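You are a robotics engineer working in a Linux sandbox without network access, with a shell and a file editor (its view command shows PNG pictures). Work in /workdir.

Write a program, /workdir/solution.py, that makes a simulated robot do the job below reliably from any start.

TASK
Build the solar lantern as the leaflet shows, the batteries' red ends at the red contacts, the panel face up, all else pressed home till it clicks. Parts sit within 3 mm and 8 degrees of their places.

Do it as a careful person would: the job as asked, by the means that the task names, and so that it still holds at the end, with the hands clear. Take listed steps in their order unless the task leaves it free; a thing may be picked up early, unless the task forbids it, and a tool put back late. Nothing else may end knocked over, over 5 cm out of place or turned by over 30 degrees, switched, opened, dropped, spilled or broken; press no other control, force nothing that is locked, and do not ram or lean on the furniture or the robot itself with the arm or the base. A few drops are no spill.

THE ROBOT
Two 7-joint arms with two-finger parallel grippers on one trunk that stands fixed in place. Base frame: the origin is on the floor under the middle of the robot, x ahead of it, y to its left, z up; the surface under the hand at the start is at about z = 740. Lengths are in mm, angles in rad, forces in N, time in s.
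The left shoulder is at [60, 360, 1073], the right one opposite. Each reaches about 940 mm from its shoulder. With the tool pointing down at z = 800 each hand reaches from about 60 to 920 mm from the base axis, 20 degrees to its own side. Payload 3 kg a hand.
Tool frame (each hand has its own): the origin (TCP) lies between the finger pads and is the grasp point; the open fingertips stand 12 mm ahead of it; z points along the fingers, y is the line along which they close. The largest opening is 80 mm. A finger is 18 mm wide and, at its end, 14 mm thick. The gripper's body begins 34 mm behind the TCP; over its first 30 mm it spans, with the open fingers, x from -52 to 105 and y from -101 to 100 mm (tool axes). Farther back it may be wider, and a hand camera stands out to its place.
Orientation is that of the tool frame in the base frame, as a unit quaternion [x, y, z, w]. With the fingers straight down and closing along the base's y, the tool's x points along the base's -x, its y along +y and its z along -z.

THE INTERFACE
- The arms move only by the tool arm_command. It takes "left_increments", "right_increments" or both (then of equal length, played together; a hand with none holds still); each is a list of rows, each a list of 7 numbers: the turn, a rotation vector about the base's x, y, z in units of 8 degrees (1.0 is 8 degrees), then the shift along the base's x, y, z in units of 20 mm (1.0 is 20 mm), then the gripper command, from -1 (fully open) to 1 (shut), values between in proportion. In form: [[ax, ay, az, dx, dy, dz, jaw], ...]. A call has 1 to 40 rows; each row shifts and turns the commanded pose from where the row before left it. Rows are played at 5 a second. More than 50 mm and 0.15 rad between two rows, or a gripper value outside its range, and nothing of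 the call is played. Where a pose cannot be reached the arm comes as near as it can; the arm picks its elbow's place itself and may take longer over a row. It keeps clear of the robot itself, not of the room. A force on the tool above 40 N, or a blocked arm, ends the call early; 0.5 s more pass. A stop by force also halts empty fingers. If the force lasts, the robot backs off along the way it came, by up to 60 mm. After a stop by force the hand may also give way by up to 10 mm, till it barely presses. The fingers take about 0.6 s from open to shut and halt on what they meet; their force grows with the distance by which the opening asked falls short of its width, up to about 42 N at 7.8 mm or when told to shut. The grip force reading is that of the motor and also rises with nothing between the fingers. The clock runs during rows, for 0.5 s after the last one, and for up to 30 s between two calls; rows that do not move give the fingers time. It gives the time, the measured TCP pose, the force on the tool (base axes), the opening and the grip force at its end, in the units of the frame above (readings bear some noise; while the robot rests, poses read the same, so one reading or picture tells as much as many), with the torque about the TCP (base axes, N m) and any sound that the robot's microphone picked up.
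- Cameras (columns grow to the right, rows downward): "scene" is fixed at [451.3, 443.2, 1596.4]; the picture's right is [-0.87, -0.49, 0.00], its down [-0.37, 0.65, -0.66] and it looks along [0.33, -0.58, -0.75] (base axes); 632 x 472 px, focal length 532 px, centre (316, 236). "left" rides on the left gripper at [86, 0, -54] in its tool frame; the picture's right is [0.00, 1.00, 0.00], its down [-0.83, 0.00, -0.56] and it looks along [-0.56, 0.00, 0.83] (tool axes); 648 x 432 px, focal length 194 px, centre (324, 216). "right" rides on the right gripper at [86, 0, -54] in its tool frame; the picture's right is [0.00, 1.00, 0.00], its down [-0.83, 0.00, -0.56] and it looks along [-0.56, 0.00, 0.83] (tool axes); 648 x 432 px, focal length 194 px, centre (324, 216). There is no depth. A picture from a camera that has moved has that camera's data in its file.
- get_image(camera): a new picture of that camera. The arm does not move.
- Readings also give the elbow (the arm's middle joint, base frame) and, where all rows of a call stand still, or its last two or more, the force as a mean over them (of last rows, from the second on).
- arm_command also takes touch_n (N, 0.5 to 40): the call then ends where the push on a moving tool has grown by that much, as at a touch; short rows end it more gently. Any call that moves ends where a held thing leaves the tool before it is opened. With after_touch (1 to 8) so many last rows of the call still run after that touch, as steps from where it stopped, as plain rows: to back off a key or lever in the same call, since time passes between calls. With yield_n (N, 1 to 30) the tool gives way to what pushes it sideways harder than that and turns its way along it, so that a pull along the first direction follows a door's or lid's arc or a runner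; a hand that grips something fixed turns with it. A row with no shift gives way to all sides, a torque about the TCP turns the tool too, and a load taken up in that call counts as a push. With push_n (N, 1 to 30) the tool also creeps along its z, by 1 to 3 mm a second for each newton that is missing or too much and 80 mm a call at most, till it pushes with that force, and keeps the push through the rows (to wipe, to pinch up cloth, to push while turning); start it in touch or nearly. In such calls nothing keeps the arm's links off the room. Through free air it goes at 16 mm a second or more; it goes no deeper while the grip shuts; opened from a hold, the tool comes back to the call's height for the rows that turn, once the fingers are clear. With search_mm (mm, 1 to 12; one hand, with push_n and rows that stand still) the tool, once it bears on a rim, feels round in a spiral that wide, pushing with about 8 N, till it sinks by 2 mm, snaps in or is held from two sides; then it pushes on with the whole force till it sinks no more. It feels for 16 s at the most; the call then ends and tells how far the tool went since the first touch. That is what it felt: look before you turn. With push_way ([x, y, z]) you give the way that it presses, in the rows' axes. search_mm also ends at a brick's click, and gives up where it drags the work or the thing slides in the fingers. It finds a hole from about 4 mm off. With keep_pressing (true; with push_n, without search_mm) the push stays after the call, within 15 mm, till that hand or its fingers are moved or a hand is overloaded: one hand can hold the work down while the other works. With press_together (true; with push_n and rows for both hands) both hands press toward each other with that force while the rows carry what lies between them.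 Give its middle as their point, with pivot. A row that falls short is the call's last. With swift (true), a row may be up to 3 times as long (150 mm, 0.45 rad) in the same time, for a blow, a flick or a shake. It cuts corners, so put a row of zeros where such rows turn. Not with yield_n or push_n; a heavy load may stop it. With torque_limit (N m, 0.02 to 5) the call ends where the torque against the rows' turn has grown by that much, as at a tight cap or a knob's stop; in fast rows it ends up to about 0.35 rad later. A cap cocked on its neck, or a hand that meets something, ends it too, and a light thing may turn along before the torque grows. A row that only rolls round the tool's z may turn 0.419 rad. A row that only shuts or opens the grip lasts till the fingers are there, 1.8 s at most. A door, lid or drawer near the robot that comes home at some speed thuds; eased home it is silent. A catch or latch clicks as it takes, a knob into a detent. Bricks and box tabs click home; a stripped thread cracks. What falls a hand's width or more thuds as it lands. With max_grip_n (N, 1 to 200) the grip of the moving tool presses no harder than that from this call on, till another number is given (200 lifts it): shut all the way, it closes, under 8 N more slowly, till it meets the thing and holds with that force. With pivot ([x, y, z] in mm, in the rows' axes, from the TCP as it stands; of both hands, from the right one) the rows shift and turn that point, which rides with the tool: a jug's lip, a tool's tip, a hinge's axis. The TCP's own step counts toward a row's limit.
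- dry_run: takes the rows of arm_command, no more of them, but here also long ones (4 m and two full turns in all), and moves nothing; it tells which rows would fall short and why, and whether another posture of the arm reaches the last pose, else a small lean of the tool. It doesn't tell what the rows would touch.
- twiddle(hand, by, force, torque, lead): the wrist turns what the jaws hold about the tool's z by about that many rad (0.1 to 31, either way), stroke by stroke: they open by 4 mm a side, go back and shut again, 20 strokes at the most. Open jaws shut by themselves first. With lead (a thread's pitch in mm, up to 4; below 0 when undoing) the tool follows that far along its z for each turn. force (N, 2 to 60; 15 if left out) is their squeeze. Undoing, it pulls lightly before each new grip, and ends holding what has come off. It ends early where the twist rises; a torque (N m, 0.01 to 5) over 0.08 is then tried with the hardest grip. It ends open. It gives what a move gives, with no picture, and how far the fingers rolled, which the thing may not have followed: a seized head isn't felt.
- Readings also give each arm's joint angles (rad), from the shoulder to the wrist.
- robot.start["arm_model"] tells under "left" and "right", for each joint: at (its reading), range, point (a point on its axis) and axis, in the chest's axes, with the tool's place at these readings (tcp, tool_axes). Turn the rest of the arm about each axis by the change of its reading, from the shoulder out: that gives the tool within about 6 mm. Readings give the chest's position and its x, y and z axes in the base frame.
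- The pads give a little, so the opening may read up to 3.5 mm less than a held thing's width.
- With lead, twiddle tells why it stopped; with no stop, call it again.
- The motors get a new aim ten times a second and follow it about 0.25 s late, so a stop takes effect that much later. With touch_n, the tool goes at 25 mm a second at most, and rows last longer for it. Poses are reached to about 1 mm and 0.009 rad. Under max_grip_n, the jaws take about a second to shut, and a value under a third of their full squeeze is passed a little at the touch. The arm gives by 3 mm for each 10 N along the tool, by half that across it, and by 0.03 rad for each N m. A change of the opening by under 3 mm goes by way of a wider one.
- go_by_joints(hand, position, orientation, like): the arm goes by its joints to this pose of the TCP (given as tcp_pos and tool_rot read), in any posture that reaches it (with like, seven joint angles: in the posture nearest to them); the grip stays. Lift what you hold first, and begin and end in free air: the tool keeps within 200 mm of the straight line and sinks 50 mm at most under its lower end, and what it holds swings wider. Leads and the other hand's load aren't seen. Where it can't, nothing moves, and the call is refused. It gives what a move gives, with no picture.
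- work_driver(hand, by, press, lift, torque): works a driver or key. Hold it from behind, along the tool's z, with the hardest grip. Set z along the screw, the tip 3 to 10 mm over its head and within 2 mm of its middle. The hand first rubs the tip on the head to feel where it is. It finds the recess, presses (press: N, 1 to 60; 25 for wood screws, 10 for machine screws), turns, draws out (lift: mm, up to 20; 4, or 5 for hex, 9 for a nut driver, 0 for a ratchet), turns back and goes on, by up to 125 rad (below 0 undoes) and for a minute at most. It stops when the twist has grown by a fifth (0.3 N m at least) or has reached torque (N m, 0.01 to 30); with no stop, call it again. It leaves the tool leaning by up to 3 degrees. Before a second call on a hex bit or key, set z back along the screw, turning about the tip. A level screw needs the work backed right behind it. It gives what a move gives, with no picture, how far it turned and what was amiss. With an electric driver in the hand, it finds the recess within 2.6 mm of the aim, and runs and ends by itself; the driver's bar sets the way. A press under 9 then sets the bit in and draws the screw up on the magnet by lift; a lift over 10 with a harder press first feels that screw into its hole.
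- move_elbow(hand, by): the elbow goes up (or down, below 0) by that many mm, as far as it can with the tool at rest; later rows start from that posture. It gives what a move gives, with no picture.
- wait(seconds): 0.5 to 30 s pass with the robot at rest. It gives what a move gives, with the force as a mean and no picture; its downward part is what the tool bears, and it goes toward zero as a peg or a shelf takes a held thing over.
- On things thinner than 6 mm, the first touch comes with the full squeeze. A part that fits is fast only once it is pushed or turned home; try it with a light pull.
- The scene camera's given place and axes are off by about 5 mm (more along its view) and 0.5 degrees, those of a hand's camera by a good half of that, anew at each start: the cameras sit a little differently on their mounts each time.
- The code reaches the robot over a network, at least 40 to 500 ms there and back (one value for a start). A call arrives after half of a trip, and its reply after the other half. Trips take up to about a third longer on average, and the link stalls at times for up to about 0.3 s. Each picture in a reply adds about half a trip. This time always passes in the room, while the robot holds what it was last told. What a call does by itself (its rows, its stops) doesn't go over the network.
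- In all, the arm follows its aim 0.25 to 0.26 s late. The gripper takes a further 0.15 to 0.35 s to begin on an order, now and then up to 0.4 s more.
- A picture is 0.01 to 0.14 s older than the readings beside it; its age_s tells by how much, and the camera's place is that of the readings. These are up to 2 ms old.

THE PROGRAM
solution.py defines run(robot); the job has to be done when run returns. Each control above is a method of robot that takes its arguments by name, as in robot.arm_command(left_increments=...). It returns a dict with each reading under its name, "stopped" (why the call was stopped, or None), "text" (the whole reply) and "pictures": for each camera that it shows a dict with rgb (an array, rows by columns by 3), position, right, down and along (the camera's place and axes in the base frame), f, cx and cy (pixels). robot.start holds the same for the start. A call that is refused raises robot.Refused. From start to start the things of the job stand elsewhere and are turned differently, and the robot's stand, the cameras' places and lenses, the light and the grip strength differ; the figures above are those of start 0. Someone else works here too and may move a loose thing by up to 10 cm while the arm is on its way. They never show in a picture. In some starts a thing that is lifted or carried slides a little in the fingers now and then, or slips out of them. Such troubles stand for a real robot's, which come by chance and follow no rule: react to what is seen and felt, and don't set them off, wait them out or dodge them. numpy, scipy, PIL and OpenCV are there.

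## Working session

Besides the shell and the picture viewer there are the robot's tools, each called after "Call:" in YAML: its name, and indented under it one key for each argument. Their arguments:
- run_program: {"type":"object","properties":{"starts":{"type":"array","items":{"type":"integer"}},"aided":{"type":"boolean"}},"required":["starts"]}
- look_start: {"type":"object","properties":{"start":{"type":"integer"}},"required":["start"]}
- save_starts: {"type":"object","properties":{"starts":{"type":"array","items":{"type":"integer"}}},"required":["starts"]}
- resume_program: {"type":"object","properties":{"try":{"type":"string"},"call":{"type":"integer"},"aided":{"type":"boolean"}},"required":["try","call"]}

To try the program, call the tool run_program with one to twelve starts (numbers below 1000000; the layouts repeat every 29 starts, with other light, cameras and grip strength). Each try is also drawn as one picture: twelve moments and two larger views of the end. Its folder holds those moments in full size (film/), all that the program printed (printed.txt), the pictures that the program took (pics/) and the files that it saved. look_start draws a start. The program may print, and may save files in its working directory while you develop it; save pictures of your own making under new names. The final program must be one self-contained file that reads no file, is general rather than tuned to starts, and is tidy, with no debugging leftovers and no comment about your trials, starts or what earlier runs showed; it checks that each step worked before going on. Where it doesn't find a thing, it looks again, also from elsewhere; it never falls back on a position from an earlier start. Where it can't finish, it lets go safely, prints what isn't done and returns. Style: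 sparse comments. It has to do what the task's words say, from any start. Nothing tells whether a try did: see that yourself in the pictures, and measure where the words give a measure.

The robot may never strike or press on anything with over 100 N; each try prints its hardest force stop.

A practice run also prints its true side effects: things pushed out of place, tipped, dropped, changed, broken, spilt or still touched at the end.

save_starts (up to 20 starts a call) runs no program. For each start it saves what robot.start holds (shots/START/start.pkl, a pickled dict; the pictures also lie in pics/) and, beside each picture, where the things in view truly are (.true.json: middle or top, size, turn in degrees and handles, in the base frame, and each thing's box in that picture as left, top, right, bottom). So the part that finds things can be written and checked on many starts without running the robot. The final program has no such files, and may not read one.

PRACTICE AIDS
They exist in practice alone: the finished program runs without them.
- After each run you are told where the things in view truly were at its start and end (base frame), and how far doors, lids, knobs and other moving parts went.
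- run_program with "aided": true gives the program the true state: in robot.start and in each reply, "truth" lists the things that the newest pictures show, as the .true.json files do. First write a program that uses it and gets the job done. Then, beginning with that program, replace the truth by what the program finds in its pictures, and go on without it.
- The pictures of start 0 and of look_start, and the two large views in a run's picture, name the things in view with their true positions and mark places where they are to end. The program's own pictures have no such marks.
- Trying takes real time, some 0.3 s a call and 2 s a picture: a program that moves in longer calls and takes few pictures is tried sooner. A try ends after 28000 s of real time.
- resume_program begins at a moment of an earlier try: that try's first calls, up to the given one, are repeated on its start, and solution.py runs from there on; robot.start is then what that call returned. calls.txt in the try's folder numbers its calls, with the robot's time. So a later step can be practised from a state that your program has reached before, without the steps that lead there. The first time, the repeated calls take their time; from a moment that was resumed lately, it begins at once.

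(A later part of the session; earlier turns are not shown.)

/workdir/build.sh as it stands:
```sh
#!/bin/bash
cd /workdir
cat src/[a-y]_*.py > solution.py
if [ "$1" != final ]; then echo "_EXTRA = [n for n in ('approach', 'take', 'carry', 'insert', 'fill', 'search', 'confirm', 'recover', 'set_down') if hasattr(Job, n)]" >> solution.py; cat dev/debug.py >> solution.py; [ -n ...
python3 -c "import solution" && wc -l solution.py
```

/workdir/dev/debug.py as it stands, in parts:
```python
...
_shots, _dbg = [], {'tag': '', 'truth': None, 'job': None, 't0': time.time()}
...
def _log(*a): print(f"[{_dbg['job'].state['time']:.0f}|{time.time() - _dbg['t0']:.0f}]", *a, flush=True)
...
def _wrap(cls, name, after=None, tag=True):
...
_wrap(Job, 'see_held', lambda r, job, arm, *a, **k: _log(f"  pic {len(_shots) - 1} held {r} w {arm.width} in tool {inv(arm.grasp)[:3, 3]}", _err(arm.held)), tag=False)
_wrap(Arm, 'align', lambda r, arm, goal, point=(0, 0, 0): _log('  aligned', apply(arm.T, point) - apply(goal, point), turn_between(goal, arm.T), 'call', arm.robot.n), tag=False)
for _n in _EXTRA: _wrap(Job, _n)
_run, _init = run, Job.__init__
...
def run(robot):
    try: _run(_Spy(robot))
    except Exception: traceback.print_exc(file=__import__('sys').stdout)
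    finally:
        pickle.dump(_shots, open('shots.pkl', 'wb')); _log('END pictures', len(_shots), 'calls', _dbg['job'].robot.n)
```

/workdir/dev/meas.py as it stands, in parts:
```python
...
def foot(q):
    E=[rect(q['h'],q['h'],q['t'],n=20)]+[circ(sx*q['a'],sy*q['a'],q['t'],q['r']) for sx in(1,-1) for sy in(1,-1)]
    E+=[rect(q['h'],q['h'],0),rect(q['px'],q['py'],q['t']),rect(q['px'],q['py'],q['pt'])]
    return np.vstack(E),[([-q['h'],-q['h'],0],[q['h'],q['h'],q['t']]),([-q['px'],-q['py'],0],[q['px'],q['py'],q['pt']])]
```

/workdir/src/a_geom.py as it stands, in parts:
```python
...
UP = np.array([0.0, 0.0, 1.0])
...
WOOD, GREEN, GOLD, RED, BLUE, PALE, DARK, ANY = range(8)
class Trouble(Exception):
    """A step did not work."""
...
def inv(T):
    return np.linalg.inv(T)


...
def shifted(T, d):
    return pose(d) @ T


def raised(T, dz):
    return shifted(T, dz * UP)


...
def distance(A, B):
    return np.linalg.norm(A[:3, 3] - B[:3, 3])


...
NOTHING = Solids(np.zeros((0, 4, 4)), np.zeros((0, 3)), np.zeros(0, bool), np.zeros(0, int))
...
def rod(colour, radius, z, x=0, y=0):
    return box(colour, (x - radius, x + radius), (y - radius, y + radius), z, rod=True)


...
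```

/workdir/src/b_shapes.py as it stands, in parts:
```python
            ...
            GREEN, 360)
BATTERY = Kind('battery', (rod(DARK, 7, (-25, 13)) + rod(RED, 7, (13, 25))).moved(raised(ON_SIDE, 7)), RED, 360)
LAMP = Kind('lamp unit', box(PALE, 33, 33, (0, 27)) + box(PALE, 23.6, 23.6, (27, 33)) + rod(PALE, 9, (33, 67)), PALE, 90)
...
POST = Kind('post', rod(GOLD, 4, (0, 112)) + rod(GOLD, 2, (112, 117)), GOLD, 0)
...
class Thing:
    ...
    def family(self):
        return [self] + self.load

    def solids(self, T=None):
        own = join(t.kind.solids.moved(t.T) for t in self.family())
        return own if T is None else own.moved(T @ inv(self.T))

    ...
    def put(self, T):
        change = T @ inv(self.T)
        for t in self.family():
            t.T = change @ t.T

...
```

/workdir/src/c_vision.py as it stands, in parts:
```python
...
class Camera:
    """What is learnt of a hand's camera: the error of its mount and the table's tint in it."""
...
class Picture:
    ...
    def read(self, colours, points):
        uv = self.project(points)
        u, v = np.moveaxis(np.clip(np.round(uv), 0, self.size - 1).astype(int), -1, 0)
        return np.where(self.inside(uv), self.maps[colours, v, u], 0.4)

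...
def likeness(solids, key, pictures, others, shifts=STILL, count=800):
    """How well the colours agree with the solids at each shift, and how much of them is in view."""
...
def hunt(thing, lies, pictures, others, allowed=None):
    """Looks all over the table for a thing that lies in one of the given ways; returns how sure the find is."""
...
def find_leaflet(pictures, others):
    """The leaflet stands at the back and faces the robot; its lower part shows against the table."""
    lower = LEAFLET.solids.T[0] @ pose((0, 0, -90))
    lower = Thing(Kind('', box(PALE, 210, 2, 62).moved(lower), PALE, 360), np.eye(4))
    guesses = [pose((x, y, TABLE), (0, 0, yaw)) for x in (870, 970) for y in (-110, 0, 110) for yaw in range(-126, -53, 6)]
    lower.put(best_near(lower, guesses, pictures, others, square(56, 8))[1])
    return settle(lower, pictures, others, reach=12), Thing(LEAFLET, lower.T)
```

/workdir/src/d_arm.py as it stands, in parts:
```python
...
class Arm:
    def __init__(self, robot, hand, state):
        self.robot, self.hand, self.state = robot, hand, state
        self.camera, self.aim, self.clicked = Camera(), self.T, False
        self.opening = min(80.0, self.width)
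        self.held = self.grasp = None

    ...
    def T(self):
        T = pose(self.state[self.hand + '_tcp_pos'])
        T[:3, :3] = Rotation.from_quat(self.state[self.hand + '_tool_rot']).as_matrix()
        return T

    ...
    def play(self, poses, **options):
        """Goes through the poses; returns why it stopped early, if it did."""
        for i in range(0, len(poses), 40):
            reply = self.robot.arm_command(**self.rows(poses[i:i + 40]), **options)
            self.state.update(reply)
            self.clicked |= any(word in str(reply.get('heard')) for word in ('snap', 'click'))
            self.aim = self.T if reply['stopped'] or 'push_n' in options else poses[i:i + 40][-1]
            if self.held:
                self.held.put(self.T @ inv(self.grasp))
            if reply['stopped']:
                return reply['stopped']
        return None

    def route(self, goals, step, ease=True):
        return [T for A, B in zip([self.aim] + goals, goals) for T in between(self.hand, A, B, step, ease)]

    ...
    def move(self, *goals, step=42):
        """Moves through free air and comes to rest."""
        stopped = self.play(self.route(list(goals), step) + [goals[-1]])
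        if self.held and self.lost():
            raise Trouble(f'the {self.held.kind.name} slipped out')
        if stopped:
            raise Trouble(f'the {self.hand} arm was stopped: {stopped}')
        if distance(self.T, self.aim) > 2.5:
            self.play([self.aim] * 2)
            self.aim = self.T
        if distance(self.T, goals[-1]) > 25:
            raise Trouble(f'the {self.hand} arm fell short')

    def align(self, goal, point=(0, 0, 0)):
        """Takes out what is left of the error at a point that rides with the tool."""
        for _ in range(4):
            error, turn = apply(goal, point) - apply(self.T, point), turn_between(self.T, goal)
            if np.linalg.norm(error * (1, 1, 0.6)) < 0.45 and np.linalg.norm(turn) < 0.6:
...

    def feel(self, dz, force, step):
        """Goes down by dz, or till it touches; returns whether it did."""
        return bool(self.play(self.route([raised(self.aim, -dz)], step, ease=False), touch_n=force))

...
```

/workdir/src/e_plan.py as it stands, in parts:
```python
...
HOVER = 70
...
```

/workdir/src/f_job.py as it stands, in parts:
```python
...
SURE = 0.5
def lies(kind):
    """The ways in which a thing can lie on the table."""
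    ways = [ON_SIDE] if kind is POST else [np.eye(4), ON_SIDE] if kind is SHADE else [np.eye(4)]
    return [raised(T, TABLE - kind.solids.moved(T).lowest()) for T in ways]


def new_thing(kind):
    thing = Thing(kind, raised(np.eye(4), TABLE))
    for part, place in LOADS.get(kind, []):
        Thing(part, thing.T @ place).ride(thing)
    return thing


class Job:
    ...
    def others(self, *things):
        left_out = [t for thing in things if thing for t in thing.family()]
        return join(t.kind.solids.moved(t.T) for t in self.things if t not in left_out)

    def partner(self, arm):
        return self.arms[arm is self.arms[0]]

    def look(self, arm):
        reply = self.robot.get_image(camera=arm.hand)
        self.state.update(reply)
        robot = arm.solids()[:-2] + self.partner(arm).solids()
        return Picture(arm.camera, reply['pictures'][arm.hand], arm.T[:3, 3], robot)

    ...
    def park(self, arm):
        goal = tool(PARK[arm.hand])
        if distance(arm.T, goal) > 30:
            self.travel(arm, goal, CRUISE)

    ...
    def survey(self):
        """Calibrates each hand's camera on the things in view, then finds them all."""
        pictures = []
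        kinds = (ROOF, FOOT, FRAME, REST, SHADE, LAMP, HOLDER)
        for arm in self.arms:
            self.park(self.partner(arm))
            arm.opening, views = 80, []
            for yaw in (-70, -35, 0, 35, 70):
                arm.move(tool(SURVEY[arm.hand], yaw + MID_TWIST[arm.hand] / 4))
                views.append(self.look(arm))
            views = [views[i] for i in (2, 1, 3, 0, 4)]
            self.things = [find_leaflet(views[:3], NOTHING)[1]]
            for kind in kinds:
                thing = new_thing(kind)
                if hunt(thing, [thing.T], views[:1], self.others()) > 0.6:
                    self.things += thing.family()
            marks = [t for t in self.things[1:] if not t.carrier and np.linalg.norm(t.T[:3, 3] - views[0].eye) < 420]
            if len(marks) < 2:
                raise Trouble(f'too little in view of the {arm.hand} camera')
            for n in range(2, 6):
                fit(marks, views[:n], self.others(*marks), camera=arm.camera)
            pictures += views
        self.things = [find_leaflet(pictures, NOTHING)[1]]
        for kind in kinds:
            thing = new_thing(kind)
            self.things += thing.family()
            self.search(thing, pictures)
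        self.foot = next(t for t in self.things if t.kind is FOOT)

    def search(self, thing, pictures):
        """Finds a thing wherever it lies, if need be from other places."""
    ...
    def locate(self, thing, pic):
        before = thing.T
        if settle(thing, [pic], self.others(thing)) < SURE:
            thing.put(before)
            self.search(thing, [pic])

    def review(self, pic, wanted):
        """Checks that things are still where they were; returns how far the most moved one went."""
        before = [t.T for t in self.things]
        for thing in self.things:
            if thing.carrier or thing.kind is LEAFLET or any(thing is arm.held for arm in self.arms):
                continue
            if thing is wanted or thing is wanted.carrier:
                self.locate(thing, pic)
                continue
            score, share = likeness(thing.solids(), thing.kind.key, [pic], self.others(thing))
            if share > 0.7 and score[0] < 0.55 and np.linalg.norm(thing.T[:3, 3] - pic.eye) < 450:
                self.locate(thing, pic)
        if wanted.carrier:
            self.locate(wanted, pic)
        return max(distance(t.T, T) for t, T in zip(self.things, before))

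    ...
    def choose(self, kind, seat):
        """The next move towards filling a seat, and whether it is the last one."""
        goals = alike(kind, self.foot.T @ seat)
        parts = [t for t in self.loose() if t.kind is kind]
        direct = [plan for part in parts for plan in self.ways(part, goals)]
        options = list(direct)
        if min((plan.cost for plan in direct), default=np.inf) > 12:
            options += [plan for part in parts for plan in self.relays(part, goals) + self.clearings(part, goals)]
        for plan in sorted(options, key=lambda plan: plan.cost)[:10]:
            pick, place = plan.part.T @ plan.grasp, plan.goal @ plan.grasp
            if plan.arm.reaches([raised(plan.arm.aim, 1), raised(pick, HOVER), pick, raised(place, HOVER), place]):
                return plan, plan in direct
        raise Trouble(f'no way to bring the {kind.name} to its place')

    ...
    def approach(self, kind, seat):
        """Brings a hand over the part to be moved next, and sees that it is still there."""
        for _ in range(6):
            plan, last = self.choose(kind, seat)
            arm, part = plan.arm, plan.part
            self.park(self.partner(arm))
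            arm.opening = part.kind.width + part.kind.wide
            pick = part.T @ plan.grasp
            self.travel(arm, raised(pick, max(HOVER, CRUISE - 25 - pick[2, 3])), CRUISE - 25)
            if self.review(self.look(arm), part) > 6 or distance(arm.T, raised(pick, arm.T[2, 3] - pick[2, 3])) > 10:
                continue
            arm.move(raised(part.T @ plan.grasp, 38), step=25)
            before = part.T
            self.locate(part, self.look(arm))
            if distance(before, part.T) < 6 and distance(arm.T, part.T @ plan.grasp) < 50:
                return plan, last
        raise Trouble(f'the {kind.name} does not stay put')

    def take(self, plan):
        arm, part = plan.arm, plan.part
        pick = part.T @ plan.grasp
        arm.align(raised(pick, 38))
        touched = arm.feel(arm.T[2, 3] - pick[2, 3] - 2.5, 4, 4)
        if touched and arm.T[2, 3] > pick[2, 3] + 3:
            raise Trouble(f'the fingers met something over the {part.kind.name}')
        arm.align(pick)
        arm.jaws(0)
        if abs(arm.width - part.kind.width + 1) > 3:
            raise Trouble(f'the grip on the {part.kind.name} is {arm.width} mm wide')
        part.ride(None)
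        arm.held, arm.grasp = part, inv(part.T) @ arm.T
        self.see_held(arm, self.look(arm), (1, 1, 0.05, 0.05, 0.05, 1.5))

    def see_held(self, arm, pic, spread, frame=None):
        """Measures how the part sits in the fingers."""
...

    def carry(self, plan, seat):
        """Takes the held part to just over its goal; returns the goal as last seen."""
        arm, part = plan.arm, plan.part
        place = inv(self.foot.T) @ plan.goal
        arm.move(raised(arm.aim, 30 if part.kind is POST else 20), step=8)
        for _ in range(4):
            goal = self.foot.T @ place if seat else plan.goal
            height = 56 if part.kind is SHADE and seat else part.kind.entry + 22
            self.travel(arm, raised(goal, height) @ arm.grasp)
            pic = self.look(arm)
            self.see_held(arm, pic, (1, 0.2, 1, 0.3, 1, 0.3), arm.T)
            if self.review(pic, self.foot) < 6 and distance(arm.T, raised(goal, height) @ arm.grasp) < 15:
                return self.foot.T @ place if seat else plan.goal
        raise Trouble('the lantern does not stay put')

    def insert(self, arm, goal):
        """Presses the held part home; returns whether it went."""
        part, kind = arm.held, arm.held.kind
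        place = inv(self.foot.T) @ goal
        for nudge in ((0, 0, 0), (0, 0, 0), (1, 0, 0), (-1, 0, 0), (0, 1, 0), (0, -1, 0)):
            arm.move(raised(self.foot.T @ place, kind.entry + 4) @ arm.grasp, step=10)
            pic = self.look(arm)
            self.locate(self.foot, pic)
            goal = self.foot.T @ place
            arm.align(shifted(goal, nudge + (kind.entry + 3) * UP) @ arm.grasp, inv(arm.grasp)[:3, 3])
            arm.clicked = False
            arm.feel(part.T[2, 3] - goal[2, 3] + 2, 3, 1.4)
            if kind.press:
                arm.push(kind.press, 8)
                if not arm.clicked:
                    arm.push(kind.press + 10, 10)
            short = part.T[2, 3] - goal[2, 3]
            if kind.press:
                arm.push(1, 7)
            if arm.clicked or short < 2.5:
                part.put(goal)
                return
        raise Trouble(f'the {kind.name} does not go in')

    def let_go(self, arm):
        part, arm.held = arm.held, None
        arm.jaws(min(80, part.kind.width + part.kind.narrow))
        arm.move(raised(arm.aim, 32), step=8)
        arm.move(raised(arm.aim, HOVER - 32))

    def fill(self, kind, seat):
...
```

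```bash
cd /workdir; cat runs/010*/printed.txt; tail -n1 runs/01[12]*/printed.txt; stat -c '%y %n' runs/01[012]*/printed.txt
```

```text
arrive err [ 0.1 -1.6  0.1] pos [ 0.1 -1.6  0.1] rot [-0.1  0.1 -0.1]
hold err [ 0.1 -1.5  0.1] pos [ 0.1 -1.5  0.1] rot [-0.1  0.1 -0.1]
hold err [ 0.1 -1.5  0.1] pos [ 0.1 -1.5  0.1] rot [-0.1  0.1 -0.1]
step (1, 0, 0) 0.5 err [ 0.4 -0.4 -0.1] pos [ 0.9 -0.4 -0.1] rot [-0.1  0.1 -0.1]
step (1, 0, 0) 0.5 err [ 0.  -0.4  0.1] pos [ 1.  -0.4  0.1] rot [-0.1  0.1 -0.1]
step (1, 0, 0) 0.5 err [ 0.3 -0.2  0. ] pos [ 1.8 -0.2  0. ] rot [-0.1  0.1 -0.1]
step (1, 0, 0) 0.5 err [1.  0.1 0.4] pos [3.  0.1 0.4] rot [-0.1  0.1 -0.1]
step (1, 0, 0) -0.5 err [1.4 0.1 0.2] pos [2.9 0.1 0.2] rot [-0.1  0.1 -0.1]
step (1, 0, 0) -0.5 err [ 0.5 -0.2  1.1] pos [ 1.5 -0.2  1.1] rot [-0.1  0.1 -0.1]
step (1, 0, 0) -0.5 err [ 0.  -0.4  0.7] pos [ 0.5 -0.4  0.7] rot [-0.1  0.1 -0.1]
step (1, 0, 0) -0.5 err [ 0.5 -0.4  0.6] pos [ 0.5 -0.4  0.6] rot [-0.1  0.1 -0.1]
step (0, 1, 0) 0.5 err [ 0.5 -0.9  0.6] pos [ 0.5 -0.4  0.6] rot [-0.1  0.1 -0.1]
step (0, 1, 0) 0.5 err [ 0.1 -0.2  0.9] pos [0.1 0.8 0.9] rot [-0.1  0.1 -0.1]
step (0, 1, 0) 0.5 err [-0.1  0.1  0.8] pos [-0.1  1.6  0.8] rot [-0.1  0.1 -0.1]
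step (0, 1, 0) 0.5 err [-0.1 -0.4  0.6] pos [-0.1  1.6  0.6] rot [-0.1  0.1 -0.1]
step (0, 1, 0) -0.5 err [-0.1  0.1  0.7] pos [-0.1  1.6  0.7] rot [-0.1  0.1 -0.1]
step (0, 1, 0) -0.5 err [ 0.1 -0.5  0.9] pos [0.1 0.5 0.9] rot [-0.1  0.1 -0.1]
step (0, 1, 0) -0.5 err [0.1 0.  0.9] pos [0.1 0.5 0.9] rot [-0.1  0.1 -0.1]
step (0, 1, 0) -0.5 err [-0.4 -0.6  0.9] pos [-0.4 -0.6  0.9] rot [-0.1  0.1 -0.1]
down err [ 0.1 -0.4  0.7] pos [ 0.1 -0.4 -2.3] rot [-0.1  0.1 -0.1]
down err [ 0.1 -0.5  0.8] pos [ 0.1 -0.5 -5.2] rot [-0.1  0.1 -0.1]
down err [-0.1 -0.5  0.1] pos [-0.1 -0.5 -8.9] rot [-0.1  0.1 -0.1]
dither z err [ 0.2 -0.4 -0.3] pos [ 0.2 -0.4 -9.3] rot [-0.1  0.1 -0.1]
dither z err [-0.2 -0.6  1.1] pos [-0.2 -0.6 -7.9] rot [-0.1  0.1 -0.1]
dither z err [ 0.  -0.4  0.1] pos [ 0.  -0.4 -8.9] rot [-0.1  0.1 -0.1]
dither xy err [ 0.2 -0.4  0.2] pos [ 0.2 -0.4 -8.8] rot [-0.1  0.1 -0.1]
dither xy err [ 0.7 -0.3 -0.1] pos [ 0.7 -0.3 -9.1] rot [-0.1  0.1 -0.1]
dither xy err [-0.4 -0.8  0.4] pos [-0.4 -0.8 -8.6] rot [-0.1  0.1 -0.1]
arrive err [0.6 0.4 0.4] pos [0.6 0.4 0.4] rot [-0.1  0.   0.2]
hold err [0.6 0.4 0.5] pos [0.6 0.4 0.5] rot [-0.1  0.   0.2]
hold err [0.5 0.4 0.5] pos [0.5 0.4 0.5] rot [-0.1  0.   0.2]
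step (1, 0, 0) 0.5 err [0.  0.4 0.5] pos [0.5 0.4 0.5] rot [0.  0.1 0.2]
step (1, 0, 0) 0.5 err [ 0.6 -0.2  0.3] pos [ 1.6 -0.2  0.3] rot [0.  0.1 0.1]
step (1, 0, 0) 0.5 err [ 0.2 -0.2  0.4] pos [ 1.7 -0.2  0.4] rot [-0.1  0.   0.2]
step (1, 0, 0) 0.5 err [ 0.9 -1.2  0.2] pos [ 2.9 -1.2  0.2] rot [0.  0.1 0.1]
step (1, 0, 0) -0.5 err [ 0.3 -0.5  0.6] pos [ 1.8 -0.5  0.6] rot [-0.1  0.   0.2]
step (1, 0, 0) -0.5 err [ 0.8 -0.5  0.4] pos [ 1.8 -0.5  0.4] rot [0.  0.1 0.2]
step (1, 0, 0) -0.5 err [ 0.8 -0.7 -0.3] pos [ 1.3 -0.7 -0.3] rot [-0.1 -0.1  0.1]
step (1, 0, 0) -0.5 err [ 0.2 -0.6  0.8] pos [ 0.2 -0.6  0.8] rot [-0.1 -0.1  0.2]
step (0, 1, 0) 0.5 err [-0.2 -0.3 -0.1] pos [-0.2  0.2 -0.1] rot [-0.1  0.   0.2]
step (0, 1, 0) 0.5 err [-0.4  0.4  0. ] pos [-0.4  1.4  0. ] rot [-0.1  0.   0.2]
step (0, 1, 0) 0.5 err [-0.4 -0.1  0. ] pos [-0.4  1.4  0. ] rot [0.  0.1 0.2]
step (0, 1, 0) 0.5 err [-0.4 -0.6  0. ] pos [-0.4  1.4  0. ] rot [-0.1  0.   0.2]
step (0, 1, 0) -0.5 err [-0.4 -0.1  0. ] pos [-0.4  1.4  0. ] rot [-0.1  0.   0.2]
step (0, 1, 0) -0.5 err [-0.4  0.3  0. ] pos [-0.4  1.3  0. ] rot [-0.1  0.   0.2]
step (0, 1, 0) -0.5 err [-0.4  0.8  0. ] pos [-0.4  1.3  0. ] rot [-0.1  0.   0.2]
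step (0, 1, 0) -0.5 err [-0.3  0.1 -0.1] pos [-0.3  0.1 -0.1] rot [0.  0.1 0.1]
down err [-0.3  0.3  0.7] pos [-0.3  0.3 -2.3] rot [-0.1  0.   0.2]
down err [0.6 0.5 0.9] pos [ 0.6  0.5 -5.1] rot [-0.1  0.   0.2]
down err [0.8 0.4 0.6] pos [ 0.8  0.4 -8.4] rot [-0.1  0.   0.2]
dither z err [0.9 0.4 1. ] pos [ 0.9  0.4 -8. ] rot [0.  0.1 0.2]
dither z err [-0.2  0.1  0.3] pos [-0.2  0.1 -8.7] rot [0.  0.1 0.2]
dither z err [-0.2 -0.1  0.7] pos [-0.2 -0.1 -8.3] rot [-0.1  0.   0.2]
dither xy err [0.8 0.2 0.2] pos [ 0.8  0.2 -8.8] rot [-0.1  0.   0.2]
dither xy err [1.2 0.6 0.1] pos [ 1.2  0.6 -8.9] rot [-0.1  0.   0.2]
dither xy err [ 0.5 -0.2  0.6] pos [ 0.5 -0.2 -8.4] rot [0.  0.1 0.2]
[82|68] END pictures 0 calls 59
arrive err [ 0.   0.9 -0.7] pos [ 0.   0.9 -0.7] rot [ 0.2 -0.1  0.2]
hold err [ 0.   0.9 -0.5] pos [ 0.   0.9 -0.5] rot [ 0.2 -0.1  0.2]
hold err [ 0.   0.9 -0.5] pos [ 0.   0.9 -0.5] rot [ 0.2 -0.1  0.2]
step (1, 0, 0) 0.5 err [-0.5  0.9 -0.6] pos [ 0.   0.9 -0.6] rot [ 0.2 -0.1  0.2]
step (1, 0, 0) 0.5 err [ 0.5  1.2 -0.5] pos [ 1.5  1.2 -0.5] rot [ 0.2 -0.1  0.2]
step (1, 0, 0) 0.5 err [ 0.2  0.  -0.5] pos [ 1.7  0.  -0.5] rot [ 0.2 -0.1  0.2]
step (1, 0, 0) 0.5 err [-0.3  0.1 -0.5] pos [ 1.7  0.1 -0.5] rot [ 0.2 -0.1  0.2]
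step (1, 0, 0) -0.5 err [-0.6  0.1  0.7] pos [0.9 0.1 0.7] rot [ 0.2 -0.1  0.2]
step (1, 0, 0) -0.5 err [-0.2  0.1  0.4] pos [0.8 0.1 0.4] rot [ 0.2 -0.1  0.2]
step (1, 0, 0) -0.5 err [-0.6 -0.1  0.6] pos [-0.1 -0.1  0.6] rot [ 0.2 -0.1  0.2]
step (1, 0, 0) -0.5 err [ 0.5  1.1 -0.2] pos [ 0.5  1.1 -0.2] rot [0.1 0.  0.2]
step (0, 1, 0) 0.5 err [ 0.4 -0.1  0.5] pos [0.4 0.4 0.5] rot [ 0.2 -0.1  0.2]
step (0, 1, 0) 0.5 err [0.2 0.5 0.5] pos [0.2 1.5 0.5] rot [ 0.2 -0.1  0.2]
step (0, 1, 0) 0.5 err [ 0.2 -0.1  0.5] pos [0.2 1.4 0.5] rot [ 0.2 -0.1  0.2]
step (0, 1, 0) 0.5 err [1.  0.6 0.4] pos [1.  2.6 0.4] rot [ 0.2 -0.1  0.2]
step (0, 1, 0) -0.5 err [ 0.4 -0.3  1.1] pos [0.4 1.2 1.1] rot [ 0.3 -0.2  0.2]
step (0, 1, 0) -0.5 err [ 0.6 -0.2  1.9] pos [0.6 0.8 1.9] rot [ 0.2 -0.1  0.2]
step (0, 1, 0) -0.5 err [0.5 0.4 1.5] pos [0.5 0.9 1.5] rot [ 0.2 -0.1  0.2]
step (0, 1, 0) -0.5 err [ 0.3 -0.2  1.7] pos [ 0.3 -0.2  1.7] rot [ 0.2 -0.1  0.2]
down err [-0.5 -0.3  0.6] pos [-0.5 -0.3 -2.4] rot [ 0.2 -0.1  0.2]
down err [ 0.6 -0.1  0.7] pos [ 0.6 -0.1 -5.3] rot [ 0.2 -0.1  0.2]
down err [ 0.  -0.3  0. ] pos [ 0.  -0.3 -9. ] rot [ 0.2 -0.1  0.2]
dither z err [-0.3  0.5  0.3] pos [-0.3  0.5 -8.7] rot [ 0.2 -0.1  0.2]
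dither z err [-0.9  0.  -0.5] pos [-0.9  0.  -9.5] rot [ 0.2 -0.1  0.2]
dither z err [ 0.3  0.1 -0.1] pos [ 0.3  0.1 -9.1] rot [ 0.2 -0.1  0.2]
dither xy err [ 1.3 -0.1 -0.4] pos [ 1.3 -0.1 -9.4] rot [ 0.2 -0.1  0.2]
dither xy err [ 0.4 -0.2  0.3] pos [ 0.4 -0.2 -8.7] rot [ 0.2 -0.1  0.2]
dither xy err [0.3 0.4 1.1] pos [ 0.3  0.4 -7.9] rot [ 0.2 -0.1  0.2]
arrive err [-0.4  0.5 -0.8] pos [-0.4  0.5 -0.8] rot [-0.1  0.  -0. ]
hold err [-0.4  0.6 -0.6] pos [-0.4  0.6 -0.6] rot [-0.1  0.  -0. ]
hold err [-0.4  0.6 -0.6] pos [-0.4  0.6 -0.6] rot [-0.1  0.  -0. ]
step (1, 0, 0) 0.5 err [-0.7  0.2 -1.9] pos [-0.2  0.2 -1.9] rot [-0.1  0.  -0. ]
step (1, 0, 0) 0.5 err [-1.2 -0.6 -0.4] pos [-0.2 -0.6 -0.4] rot [-0.1  0.  -0. ]
step (1, 0, 0) 0.5 err [-0.8 -0.3 -1. ] pos [ 0.7 -0.3 -1. ] rot [-0.1  0.  -0. ]
step (1, 0, 0) 0.5 err [-0.4 -0.2  0.3] pos [ 1.6 -0.2  0.3] rot [-0.1  0.  -0. ]
step (1, 0, 0) -0.5 err [ 0.1 -0.3  0.2] pos [ 1.6 -0.3  0.2] rot [-0.1  0.  -0. ]
step (1, 0, 0) -0.5 err [ 0.3 -1.3 -0.3] pos [ 1.3 -1.3 -0.3] rot [-0.1  0.  -0. ]
step (1, 0, 0) -0.5 err [ 0.8 -1.2 -0.3] pos [ 1.3 -1.2 -0.3] rot [-0.1  0.  -0. ]
step (1, 0, 0) -0.5 err [ 0.  -0.2  1.2] pos [ 0.  -0.2  1.2] rot [-0.1 -0.1 -0. ]
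step (0, 1, 0) 0.5 err [ 0.1 -0.8  1.1] pos [ 0.1 -0.3  1.1] rot [-0.1  0.  -0. ]
step (0, 1, 0) 0.5 err [-0.2 -0.9 -0.5] pos [-0.2  0.1 -0.5] rot [-0.1  0.  -0. ]
step (0, 1, 0) 0.5 err [0.7 0.2 0. ] pos [0.7 1.7 0. ] rot [-0.1  0.  -0. ]
step (0, 1, 0) 0.5 err [0.4 0.8 0.2] pos [0.4 2.8 0.2] rot [-0.1  0.  -0. ]
step (0, 1, 0) -0.5 err [-0.3  0.  -0.1] pos [-0.3  1.5 -0.1] rot [-0.1 -0.1 -0. ]
step (0, 1, 0) -0.5 err [-0.3 -0.9 -0.3] pos [-0.3  0.1 -0.3] rot [-0.1  0.  -0. ]
step (0, 1, 0) -0.5 err [-0.3 -0.3  0. ] pos [-0.3  0.2  0. ] rot [-0.1  0.  -0. ]
step (0, 1, 0) -0.5 err [ 0.8 -0.4 -0.5] pos [ 0.8 -0.4 -0.5] rot [-0.1  0.  -0. ]
down err [ 0.2 -0.5 -0.3] pos [ 0.2 -0.5 -3.3] rot [-0.1  0.  -0. ]
down err [ 0.2 -0.5  0.5] pos [ 0.2 -0.5 -5.5] rot [-0.1  0.  -0. ]
down err [0.3 0.4 1.1] pos [ 0.3  0.4 -7.9] rot [-0.1  0.  -0. ]
dither z err [0.3 0.3 1.1] pos [ 0.3  0.3 -7.9] rot [-0.1  0.  -0. ]
dither z err [-0.1  0.4  0. ] pos [-0.1  0.4 -9. ] rot [-0.1  0.  -0. ]
dither z err [-0.1  0.3  0. ] pos [-0.1  0.3 -9. ] rot [-0.1  0.  -0. ]
dither xy err [-0.3  0.1 -0.1] pos [-0.3  0.1 -9.1] rot [-0.1  0.  -0. ]
dither xy err [-0.3  0.4  0.7] pos [-0.3  0.4 -8.3] rot [-0.1  0.  -0. ]
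dither xy err [ 0.7 -0.2 -0.7] pos [ 0.7 -0.2 -9.7] rot [-0.1  0.  -0. ]
[90|76] END pictures 0 calls 59
arrive err [ 0.9 -0.7 -0.8] pos [ 0.9 -0.7 -0.8] rot [0.1 0.  0.2]
hold err [ 0.9 -0.6 -0.5] pos [ 0.9 -0.6 -0.5] rot [0.1 0.  0.2]
hold err [ 0.8 -0.7 -0.6] pos [ 0.8 -0.7 -0.6] rot [0.1 0.  0.2]
step (1, 0, 0) 0.5 err [ 0.7 -1.7 -0.7] pos [ 1.2 -1.7 -0.7] rot [0.1 0.  0.2]
step (1, 0, 0) 0.5 err [ 0.5 -0.5 -0.8] pos [ 1.5 -0.5 -0.8] rot [0.1 0.  0.2]
step (1, 0, 0) 0.5 err [1.  0.1 0.4] pos [2.5 0.1 0.4] rot [0.1 0.  0.2]
step (1, 0, 0) 0.5 err [ 0.2 -0.1  0.1] pos [ 2.2 -0.1  0.1] rot [0.1 0.  0.2]
step (1, 0, 0) -0.5 err [ 0.7 -0.1  0.1] pos [ 2.2 -0.1  0.1] rot [0.1 0.  0.2]
step (1, 0, 0) -0.5 err [-0.2  0.4  0.3] pos [0.8 0.4 0.3] rot [0.1 0.  0.2]
step (1, 0, 0) -0.5 err [0.3 0.4 0.1] pos [0.8 0.4 0.1] rot [0.1 0.  0.2]
step (1, 0, 0) -0.5 err [-0.1  0.1  0.5] pos [-0.1  0.1  0.5] rot [0.1 0.  0.2]
step (0, 1, 0) 0.5 err [-0.1 -0.3  0.5] pos [-0.1  0.2  0.5] rot [0.1 0.  0.2]
step (0, 1, 0) 0.5 err [-0.2  0.1  0.4] pos [-0.2  1.1  0.4] rot [0.1 0.  0.2]
step (0, 1, 0) 0.5 err [0.2 0.9 0.2] pos [0.2 2.4 0.2] rot [0.1 0.  0.2]
step (0, 1, 0) 0.5 err [0.9 0.7 1.3] pos [0.9 2.7 1.3] rot [0.1 0.  0.2]
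step (0, 1, 0) -0.5 err [-0.1  0.7 -0.1] pos [-0.1  2.2 -0.1] rot [0.1 0.  0.2]
step (0, 1, 0) -0.5 err [0.2 0.  0. ] pos [0.2 1.  0. ] rot [0.1 0.  0.2]
step (0, 1, 0) -0.5 err [0.1 0.5 0. ] pos [0.1 1.  0. ] rot [0.1 0.  0.2]
step (0, 1, 0) -0.5 err [-0.2  0.   0.2] pos [-0.2  0.   0.2] rot [0.1 0.  0.2]
down err [ 0.  -1.   0.7] pos [ 0.  -1.  -2.3] rot [0.1 0.  0.2]
down err [-0.1 -0.7 -0.2] pos [-0.1 -0.7 -6.2] rot [0.1 0.  0.2]
down err [-0.4  0.9 -0.6] pos [-0.4  0.9 -9.6] rot [0.1 0.  0.2]
dither z err [ 0.1 -0.3  0.2] pos [ 0.1 -0.3 -8.8] rot [0.1 0.  0.2]
dither z err [ 0.2 -0.2  0.1] pos [ 0.2 -0.2 -8.9] rot [0.1 0.  0.2]
dither z err [ 0.2 -0.2 -0.9] pos [ 0.2 -0.2 -9.9] rot [0.1 0.  0.2]
dither xy err [ 0.1 -0.3  0. ] pos [ 0.1 -0.3 -9. ] rot [0.1 0.  0.2]
dither xy err [-0.9 -1.  -0.2] pos [-0.9 -1.  -9.2] rot [0.1 0.  0.2]
dither xy err [-0.7  0.7  0.5] pos [-0.7  0.7 -8.5] rot [0.1 0.  0.2]
arrive err [ 0.   0.1 -0.9] pos [ 0.   0.1 -0.9] rot [ 0.1  0.2 -0.2]
hold err [ 0.   0.1 -0.9] pos [ 0.   0.1 -0.9] rot [ 0.1  0.2 -0.2]
hold err [ 0.   0.1 -1. ] pos [ 0.   0.1 -1. ] rot [ 0.1  0.2 -0.2]
step (1, 0, 0) 0.5 err [ 0.2  0.8 -1.5] pos [ 0.7  0.8 -1.5] rot [ 0.   0.3 -0.2]
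step (1, 0, 0) 0.5 err [ 0.   0.5 -0.3] pos [ 1.   0.5 -0.3] rot [ 0.1  0.1 -0.2]
step (1, 0, 0) 0.5 err [-0.5  0.5 -0.4] pos [ 1.   0.5 -0.4] rot [ 0.1  0.1 -0.2]
step (1, 0, 0) 0.5 err [ 0.1 -0.3 -0.8] pos [ 2.1 -0.3 -0.8] rot [ 0.   0.2 -0.2]
step (1, 0, 0) -0.5 err [-0.5  0.4 -0.3] pos [ 1.   0.4 -0.3] rot [ 0.   0.1 -0.2]
step (1, 0, 0) -0.5 err [-0.1  0.4 -0.5] pos [ 0.9  0.4 -0.5] rot [ 0.   0.1 -0.2]
step (1, 0, 0) -0.5 err [-0.3  0.9 -0.1] pos [ 0.2  0.9 -0.1] rot [ 0.   0.1 -0.2]
step (1, 0, 0) -0.5 err [-0.3 -0.5 -0.6] pos [-0.3 -0.5 -0.6] rot [ 0.   0.1 -0.2]
step (0, 1, 0) 0.5 err [-0.2  0.4  0.2] pos [-0.2  0.9  0.2] rot [ 0.1  0.3 -0.2]
step (0, 1, 0) 0.5 err [-0.5  0.7  0.1] pos [-0.5  1.7  0.1] rot [ 0.   0.2 -0.2]
step (0, 1, 0) 0.5 err [-0.5  0.1  0.2] pos [-0.5  1.6  0.2] rot [ 0.   0.2 -0.2]
step (0, 1, 0) 0.5 err [-0.5 -0.4  0.1] pos [-0.5  1.6  0.1] rot [ 0.   0.2 -0.2]
step (0, 1, 0) -0.5 err [ 0.1 -0.7  1.4] pos [0.1 0.8 1.4] rot [ 0.   0.2 -0.2]
step (0, 1, 0) -0.5 err [ 0.1 -0.1  1.4] pos [0.1 0.9 1.4] rot [ 0.   0.2 -0.2]
step (0, 1, 0) -0.5 err [0.1 0.4 1.3] pos [0.1 0.9 1.3] rot [ 0.   0.2 -0.2]
step (0, 1, 0) -0.5 err [0.  0.7 0.2] pos [0.  0.7 0.2] rot [ 0.   0.2 -0.2]
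down err [0.1 0.1 0.4] pos [ 0.1  0.1 -2.6] rot [ 0.   0.2 -0.2]
down err [0.4 0.  1.2] pos [ 0.4  0.  -4.8] rot [ 0.   0.2 -0.2]
down err [-0.7  0.4  0.9] pos [-0.7  0.4 -8.1] rot [ 0.   0.2 -0.2]
dither z err [ 0.4 -0.4 -0.2] pos [ 0.4 -0.4 -9.2] rot [ 0.   0.2 -0.2]
dither z err [ 0.5 -0.2  0.3] pos [ 0.5 -0.2 -8.7] rot [ 0.   0.2 -0.2]
dither z err [ 0.3 -0.1  0.5] pos [ 0.3 -0.1 -8.5] rot [ 0.   0.2 -0.2]
dither xy err [-0.4  0.  -0.3] pos [-0.4  0.  -9.3] rot [ 0.   0.2 -0.2]
dither xy err [-0.1  0.3  0. ] pos [-0.1  0.3 -9. ] rot [ 0.   0.2 -0.2]
dither xy err [-0.8  0.  -0.4] pos [-0.8  0.  -9.4] rot [ 0.   0.2 -0.2]
[70|61] END pictures 0 calls 59
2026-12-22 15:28:44.904249116 +0000 runs/010_start1/printed.txt
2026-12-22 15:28:54.166187534 +0000 runs/010_start2/printed.txt
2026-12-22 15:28:40.911698623 +0000 runs/010_start5/printed.txttail: cannot open 'runs/01[12]*/printed.txt' for reading: No such file or directory
```

```bash
cd /workdir; python3 - <<'E'
s=open('src/d_arm.py').read()
s=s.replace("        self.camera, self.aim, self.clicked = Camera(), self.T, False\n","        self.camera, self.aim, self.doubt, self.clicked = Camera(), self.T, 1.0, False\n")
s=s.replace('''            self.aim = self.T if reply['stopped'] or 'push_n' in options else poses[i:i + 40][-1]
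''','''            self.aim = poses[i:i + 40][-1]
            if reply['stopped'] or 'push_n' in options:
                self.aim, self.doubt = self.T, 3.0
''')
a=s.index("        if distance(self.T, self.aim) > 2.5:"); b=s.index("    def feel(")
s=s[:a]+'''        if distance(self.T, self.aim) > 2.5:
            self.play([self.aim] * 2)
            self.doubt += 3.0 * (distance(self.T, self.aim) > 2.5)
        # The arm comes to rest a little beside its aim, at random; the aim is known from the mean.
        gain = self.doubt / (self.doubt + 0.3)
        self.aim, self.doubt = shifted(self.aim, gain * (self.T - self.aim)[:3, 3]), self.doubt * (1 - gain) + 0.01
        if distance(self.T, goals[-1]) > 25:
            raise Trouble(f'the {self.hand} arm fell short')

'''+s[b:]
s=s.replace("self.play(self.route(list(goals), step) + [goals[-1]])","self.play(self.route(list(goals), step))")
open('src/d_arm.py','w').write(s)

s=open('src/b_shapes.py').read()
s=s.replace("(rod(DARK, 7, (-25, 13)) + rod(RED, 7, (13, 25)))","(rod(DARK, 6.8, (-24.4, 9.7)) + rod(RED, 6.8, (9.7, 22.4)))")
open('src/b_shapes.py','w').write(s)

s=open('src/f_job.py').read()
s=s.replace('''        self.things = [find_leaflet(pictures, NOTHING)[1]]
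        for kind in kinds:
            thing = new_thing(kind)
            self.things += thing.family()
            self.search(thing, pictures)
''','''            found.update((t.kind, t) for t in marks)
        self.things = [find_leaflet(pictures[::2], NOTHING)[1]] + [t for thing in found.values() for t in thing.family()]
        for kind in kinds:
            if kind not in found:
                thing = new_thing(kind)
                self.things += thing.family()
                self.search(thing, pictures[::2])
''').replace("        pictures = []\n        kinds","        pictures, found = [], {}\n        kinds")
s=s.replace("find_leaflet(views[:3], NOTHING)","find_leaflet(views[:1], NOTHING)")
s=s.replace('''            score, share = likeness(thing.solids(), thing.kind.key, [pic], self.others(thing))
            if share > 0.7 and score[0] < 0.55 and np.linalg.norm(thing.T[:3, 3] - pic.eye) < 450:
                self.locate(thing, pic)
''','''            T, others = thing.T, self.others(thing)
            score, share = likeness(thing.solids(), thing.kind.key, [pic], others)
            if share > 0.6 and score[0] < 0.5 and np.linalg.norm(T[:3, 3] - pic.eye) < 450:
                if hunt(thing, lies(thing.kind), [pic], others) < max(SURE, score[0] + 0.2) or distance(T, thing.T) > 130:
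                    thing.put(T)
''')
s=s.replace('''            pick, place = plan.part.T @ plan.grasp, plan.goal @ plan.grasp
''','''            pick, place = plan.part.T @ plan.grasp, plan.goal @ plan.grasp
            self.park(self.partner(plan.arm))
''').replace("            self.park(self.partner(arm))\n            arm.opening = part","            arm.opening = part")
s=s.replace('''        arm.align(raised(pick, 38))
        touched = arm.feel(arm.T[2, 3] - pick[2, 3] - 2.5, 4, 4)
        if touched and arm.T[2, 3] > pick[2, 3] + 3:
            raise Trouble(f'the fingers met something over the {part.kind.name}')
        arm.align(pick)
''','''        arm.move(raised(pick, 30), step=10)
        if arm.feel(27, 4, 4):
            raise Trouble(f'the fingers met something over the {part.kind.name}')
        arm.move(pick, step=1.5)
        for _ in range(3):
            if abs(arm.T[2, 3] - pick[2, 3]) < 0.8:
                break
            arm.move(raised(pick, 1.5), pick, step=1.5)
''')
s=s.replace("            arm.align(shifted(goal, nudge + (kind.entry + 3) * UP) @ arm.grasp, inv(arm.grasp)[:3, 3])\n","            arm.move(shifted(goal, nudge + (kind.entry + 2) * UP) @ arm.grasp, step=3)\n")
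s=s.replace("arm.move(raised(self.foot.T @ place, kind.entry + 4) @ arm.grasp, step=10)","arm.move(raised(self.foot.T @ place, kind.entry + 5) @ arm.grasp, step=12)")
s=s.replace("            pic = self.look(arm)\n            self.locate(self.foot, pic)\n","            pic = self.look(arm)\n            self.see_held(arm, pic, (1, 0.2, 1, 0.3, 1, 0.3), arm.T)\n            self.locate(self.foot, pic)\n")
s=s.replace("        arm.move(raised(arm.aim, 32), step=8)\n        arm.move(raised(arm.aim, HOVER - 32))\n","        arm.move(raised(arm.aim, HOVER), step=16)\n")
s=s.replace("arm.move(raised(arm.aim, 30 if part.kind is POST else 20), step=8)","arm.move(raised(arm.aim, 30 if part.kind is POST else 20), step=10)")
open('src/f_job.py','w').write(s)
s=open('dev/debug.py').read()
s=s[:s.index("_wrap(Arm, 'align'")]+s[s.index("for _n in _EXTRA"):]
s=s.replace("_log('END pictures', len(_shots), 'calls', _dbg['job'].robot.n)","_log('END pictures', len(_shots), 'calls', _dbg['job'].robot.n); print('.\\n' * 1000)")
open('dev/debug.py','w').write(s)
E
sed -i "s/; print('.\\\\n' \* 1000)/; print(' ' * 3000 + '.')/" dev/debug.py; tail -2 dev/debug.py; ./build.sh
```

```text
    finally:
        pickle.dump(_shots, open('shots.pkl', 'wb')); _log('END pictures', len(_shots), 'calls', _dbg['job'].robot.n); print(' ' * 3000 + '.')
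1149 solution.py
```

Call:
run_program:
  starts: [18,2,1,17]
  aided: true

```text
start 18: the program ran to its end; ended at 303 s after 174 calls; force stops 0; side effects: sl post3 is still touched; picture: runs/011_start18/film.png
truly, at the start (base frame, mm): lantern foot middle [708.0, -76.0, 756.0], turned -64.0 degrees; lantern solar panel middle [601.0, 92.0, 756.0], turned -106.0 degrees; red-ended battery middle [630.0, 192.0, 753.0], turned -16.0 degrees; red-ended battery middle [617.0, 148.0, 753.0], turned -16.0 degrees; lamp unit middle [768.0, 118.0, 774.0], turned -110.0 degrees; opal shade middle [859.0, 226.0, 776.0], turned -81.0 degrees; corner post middle [845.0, -213.0, 804.0], turned -91.0 degrees; corner post middle [844.0, -253.0, 804.0], turned -91.0 degrees; corner post middle [844.0, -293.0, 804.0], turned -91.0 degrees; corner post middle [843.0, -333.0, 804.0], turned -91.0 degrees; lantern roof middle [704.0, -282.0, 754.0], turned -115.0 degrees; panel frame middle [707.0, -428.0, 748.0], turned -114.0 degrees; parts rest middle [613.0, 134.0, 747.0], turned -106.0 degrees; post holder middle [844.0, -273.0, 752.0], turned -91.0 degrees
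truly, at the end (base frame, mm): lantern foot middle [707.0, -75.0, 756.0], turned -64.0 degrees; lantern solar panel middle [600.0, 91.0, 756.0], turned -106.0 degrees; lamp unit middle [707.0, -74.0, 790.0], turned -154.0 degrees; opal shade middle [707.0, -74.0, 818.0], turned -155.0 degrees; corner post middle [845.0, -213.0, 804.0], turned -91.0 degrees; corner post middle [844.0, -253.0, 804.0], turned -91.0 degrees; corner post middle [844.0, -293.0, 804.0], turned -91.0 degrees; corner post middle [758.0, -96.0, 815.0], turned -106.0 degrees; lantern roof middle [704.0, -282.0, 754.0], turned -115.0 degrees; panel frame middle [707.0, -428.0, 748.0], turned -114.0 degrees; post holder middle [844.0, -273.0, 752.0], turned -91.0 degrees; leaflet middle [1054.0, -53.0, 873.0], turned -73.0 degrees; parts rest middle [612.0, 132.0, 747.0], turned -106.0 degrees
                                                                                                                                                                                                                                                                                                                                                                                                                                                                                                                                                                                                                                                                                                                                                                                                                                                                                                                                                                                                                                                                                                                                                                                                                                                                                                                                                                                                                                                                                                                                                                              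                                                                                                                                                                                                                                                                                                                                                                                                                                                                                                                                                                                                                                                                                                                                                                                                                                                                                                                                                                                                                    .

start 2: the program ran to its end; ended at 332 s after 178 calls; force stops 0; side effects: sl post0 is still touched; picture: runs/011_start2/film.png
truly, at the start (base frame, mm): lantern foot middle [707.0, -108.0, 756.0], turned -88.0 degrees; lantern solar panel middle [680.0, 71.0, 756.0], turned -80.0 degrees; red-ended battery middle [662.0, 173.0, 753.0], turned 10.0 degrees; red-ended battery middle [670.0, 129.0, 753.0], turned 10.0 degrees; lamp unit middle [788.0, 29.0, 774.0], turned -92.0 degrees; opal shade middle [803.0, 216.0, 776.0], turned -101.0 degrees; corner post middle [801.0, -242.0, 804.0], turned -74.0 degrees; corner post middle [812.0, -280.0, 804.0], turned -74.0 degrees; corner post middle [823.0, -319.0, 804.0], turned -74.0 degrees; corner post middle [834.0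, -357.0, 804.0], turned -74.0 degrees; lantern roof middle [630.0, -264.0, 754.0], turned -66.0 degrees; panel frame middle [683.0, -420.0, 748.0], turned -80.0 degrees; parts rest middle [672.0, 114.0, 747.0], turned -80.0 degrees; post holder middle [818.0, -300.0, 752.0], turned -74.0 degrees
truly, at the end (base frame, mm): lantern foot middle [706.0, -106.0, 756.0], turned -88.0 degrees; lantern solar panel middle [680.0, 70.0, 756.0], turned -81.0 degrees; lamp unit middle [706.0, -106.0, 790.0], turned -88.0 degrees; opal shade middle [706.0, -106.0, 818.0], turned -89.0 degrees; corner post middle [746.0, -146.0, 815.0], turned -62.0 degrees; corner post middle [812.0, -281.0, 804.0], turned -74.0 degrees; corner post middle [823.0, -319.0, 804.0], turned -74.0 degrees; corner post middle [834.0, -357.0, 804.0], turned -74.0 degrees; lantern roof middle [630.0, -264.0, 754.0], turned -66.0 degrees; panel frame middle [683.0, -420.0, 748.0], turned -80.0 degrees; post holder middle [817.0, -300.0, 752.0], turned -74.0 degrees; parts rest middle [672.0, 113.0, 747.0], turned -81.0 degrees; leaflet middle [1052.0, -130.0, 873.0], turned -102.0 degrees
                                                                                                                                                                                                                                                                                                                                                                                                                                                                                                                                                                                                                                                                                                                                                                                                                                                                                                                                                                                                                                                                                                                                                                                                                                                                     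                                                                                                                                                                                                                                                                                                                                                                                                                                                                                                                                                                                                                                                                                                                                                                                                                                                                                                                                                                                                                                                                                                                                                                                                                                                                                                                             .

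start 1: the program ran to its end; ended at 134 s after 50 calls; force stops 0; side effects: sl cell0 is still touched; picture: runs/011_start1/film.png
truly, at the start (base frame, mm): lantern foot middle [794.0, -117.0, 756.0], turned -101.0 degrees; lantern solar panel middle [688.0, 58.0, 756.0], turned -84.0 degrees; red-ended battery middle [677.0, 162.0, 753.0], turned 6.0 degrees; red-ended battery middle [682.0, 117.0, 753.0], turned 6.0 degrees; lamp unit middle [859.0, 42.0, 774.0], turned -83.0 degrees; opal shade middle [824.0, 155.0, 776.0], turned -124.0 degrees; corner post middle [815.0, -256.0, 804.0], turned -61.0 degrees; corner post middle [834.0, -291.0, 804.0], turned -61.0 degrees; corner post middle [853.0, -326.0, 804.0], turned -61.0 degrees; corner post middle [873.0, -362.0, 804.0], turned -61.0 degrees; lantern roof middle [609.0, -261.0, 754.0], turned -79.0 degrees; panel frame middle [702.0, -420.0, 748.0], turned -69.0 degrees; parts rest middle [684.0, 102.0, 747.0], turned -84.0 degrees; post holder middle [844.0, -309.0, 752.0], turned -61.0 degrees
truly, at the end (base frame, mm): lantern foot middle [794.0, -117.0, 756.0], turned -101.0 degrees; lantern solar panel middle [688.0, 58.0, 756.0], turned -84.0 degrees; red-ended battery middle [678.0, 198.0, 951.0], turned 20.0 degrees; red-ended battery middle [682.0, 117.0, 753.0], turned 6.0 degrees; lamp unit middle [859.0, 42.0, 774.0], turned -83.0 degrees; opal shade middle [824.0, 155.0, 776.0], turned -124.0 degrees; corner post middle [815.0, -256.0, 804.0], turned -61.0 degrees; corner post middle [834.0, -291.0, 804.0], turned -61.0 degrees; corner post middle [853.0, -326.0, 804.0], turned -61.0 degrees; corner post middle [873.0, -362.0, 804.0], turned -61.0 degrees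; lantern roof middle [609.0, -261.0, 754.0], turned -79.0 degrees; panel frame middle [702.0, -420.0, 748.0], turned -69.0 degrees; parts rest middle [684.0, 102.0, 747.0], turned -84.0 degrees
                                                                                                                                                                                                                                                                                                                                                                                                                                                                                                                                                                                                                                                                                                                                                                                                                                                                                                                                                                                                                                                                                                                                                                                                                                                                                                                                                                                                                                                                                                                                                                                                                                                                                                                                                                                                                                                                                                                                                                                                                                                                                                                                                                                                                                                                                             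                                                                                                                                                                                                                                                                                                     .

start 17: the program ran to its end; ended at 274 s after 168 calls; force stops 0; side effects: none; picture: runs/011_start17/film.png
truly, at the start (base frame, mm): lantern foot middle [772.0, -75.0, 756.0], turned -73.0 degrees; lantern solar panel middle [629.0, -27.0, 756.0], turned -98.0 degrees; red-ended battery middle [644.0, 76.0, 753.0], turned -8.0 degrees; red-ended battery middle [637.0, 31.0, 753.0], turned -8.0 degrees; lamp unit middle [756.0, 42.0, 774.0], turned -95.0 degrees; opal shade middle [684.0, 158.0, 776.0], turned -93.0 degrees; corner post middle [848.0, -196.0, 804.0], turned -106.0 degrees; corner post middle [837.0, -234.0, 804.0], turned -106.0 degrees; corner post middle [826.0, -273.0, 804.0], turned -106.0 degrees; corner post middle [815.0, -311.0, 804.0], turned -106.0 degrees; lantern roof middle [675.0, -219.0, 754.0], turned -88.0 degrees; panel frame middle [688.0, -336.0, 748.0], turned -112.0 degrees; parts rest middle [635.0, 16.0, 747.0], turned -98.0 degrees
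truly, at the end (base frame, mm): lantern foot middle [772.0, -74.0, 756.0], turned -72.0 degrees; lantern solar panel middle [629.0, -27.0, 756.0], turned -98.0 degrees; lamp unit middle [771.0, -74.0, 790.0], turned -72.0 degrees; opal shade middle [771.0, -74.0, 818.0], turned -72.0 degrees; corner post middle [848.0, -196.0, 804.0], turned -106.0 degrees; corner post middle [837.0, -234.0, 804.0], turned -106.0 degrees; corner post middle [826.0, -273.0, 804.0], turned -106.0 degrees; corner post middle [811.0, -314.0, 804.0], turned -81.0 degrees; lantern roof middle [675.0, -219.0, 754.0], turned -88.0 degrees; panel frame middle [688.0, -336.0, 748.0], turned -112.0 degrees; post holder middle [832.0, -254.0, 752.0], turned -106.0 degrees; leaflet middle [1059.0, -211.0, 873.0], turned -105.0 degrees; parts rest middle [635.0, 16.0, 747.0], turned -98.0 degrees
                                                                                                                                                                                                                                                                                                                                                                                                                                                                                                                                                                                                                                                                                                                                                                                                                                                                                                                                                                                                                                                                                                                                                                                                                                                                                                                                                                                                                                                                                                                                                                             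                                                                                                                                                                                                                                                                                                                                                                                                                                                                                                                                                                                                                                                                                                                                                                                                                                                                                                                                                                                                                     .
```

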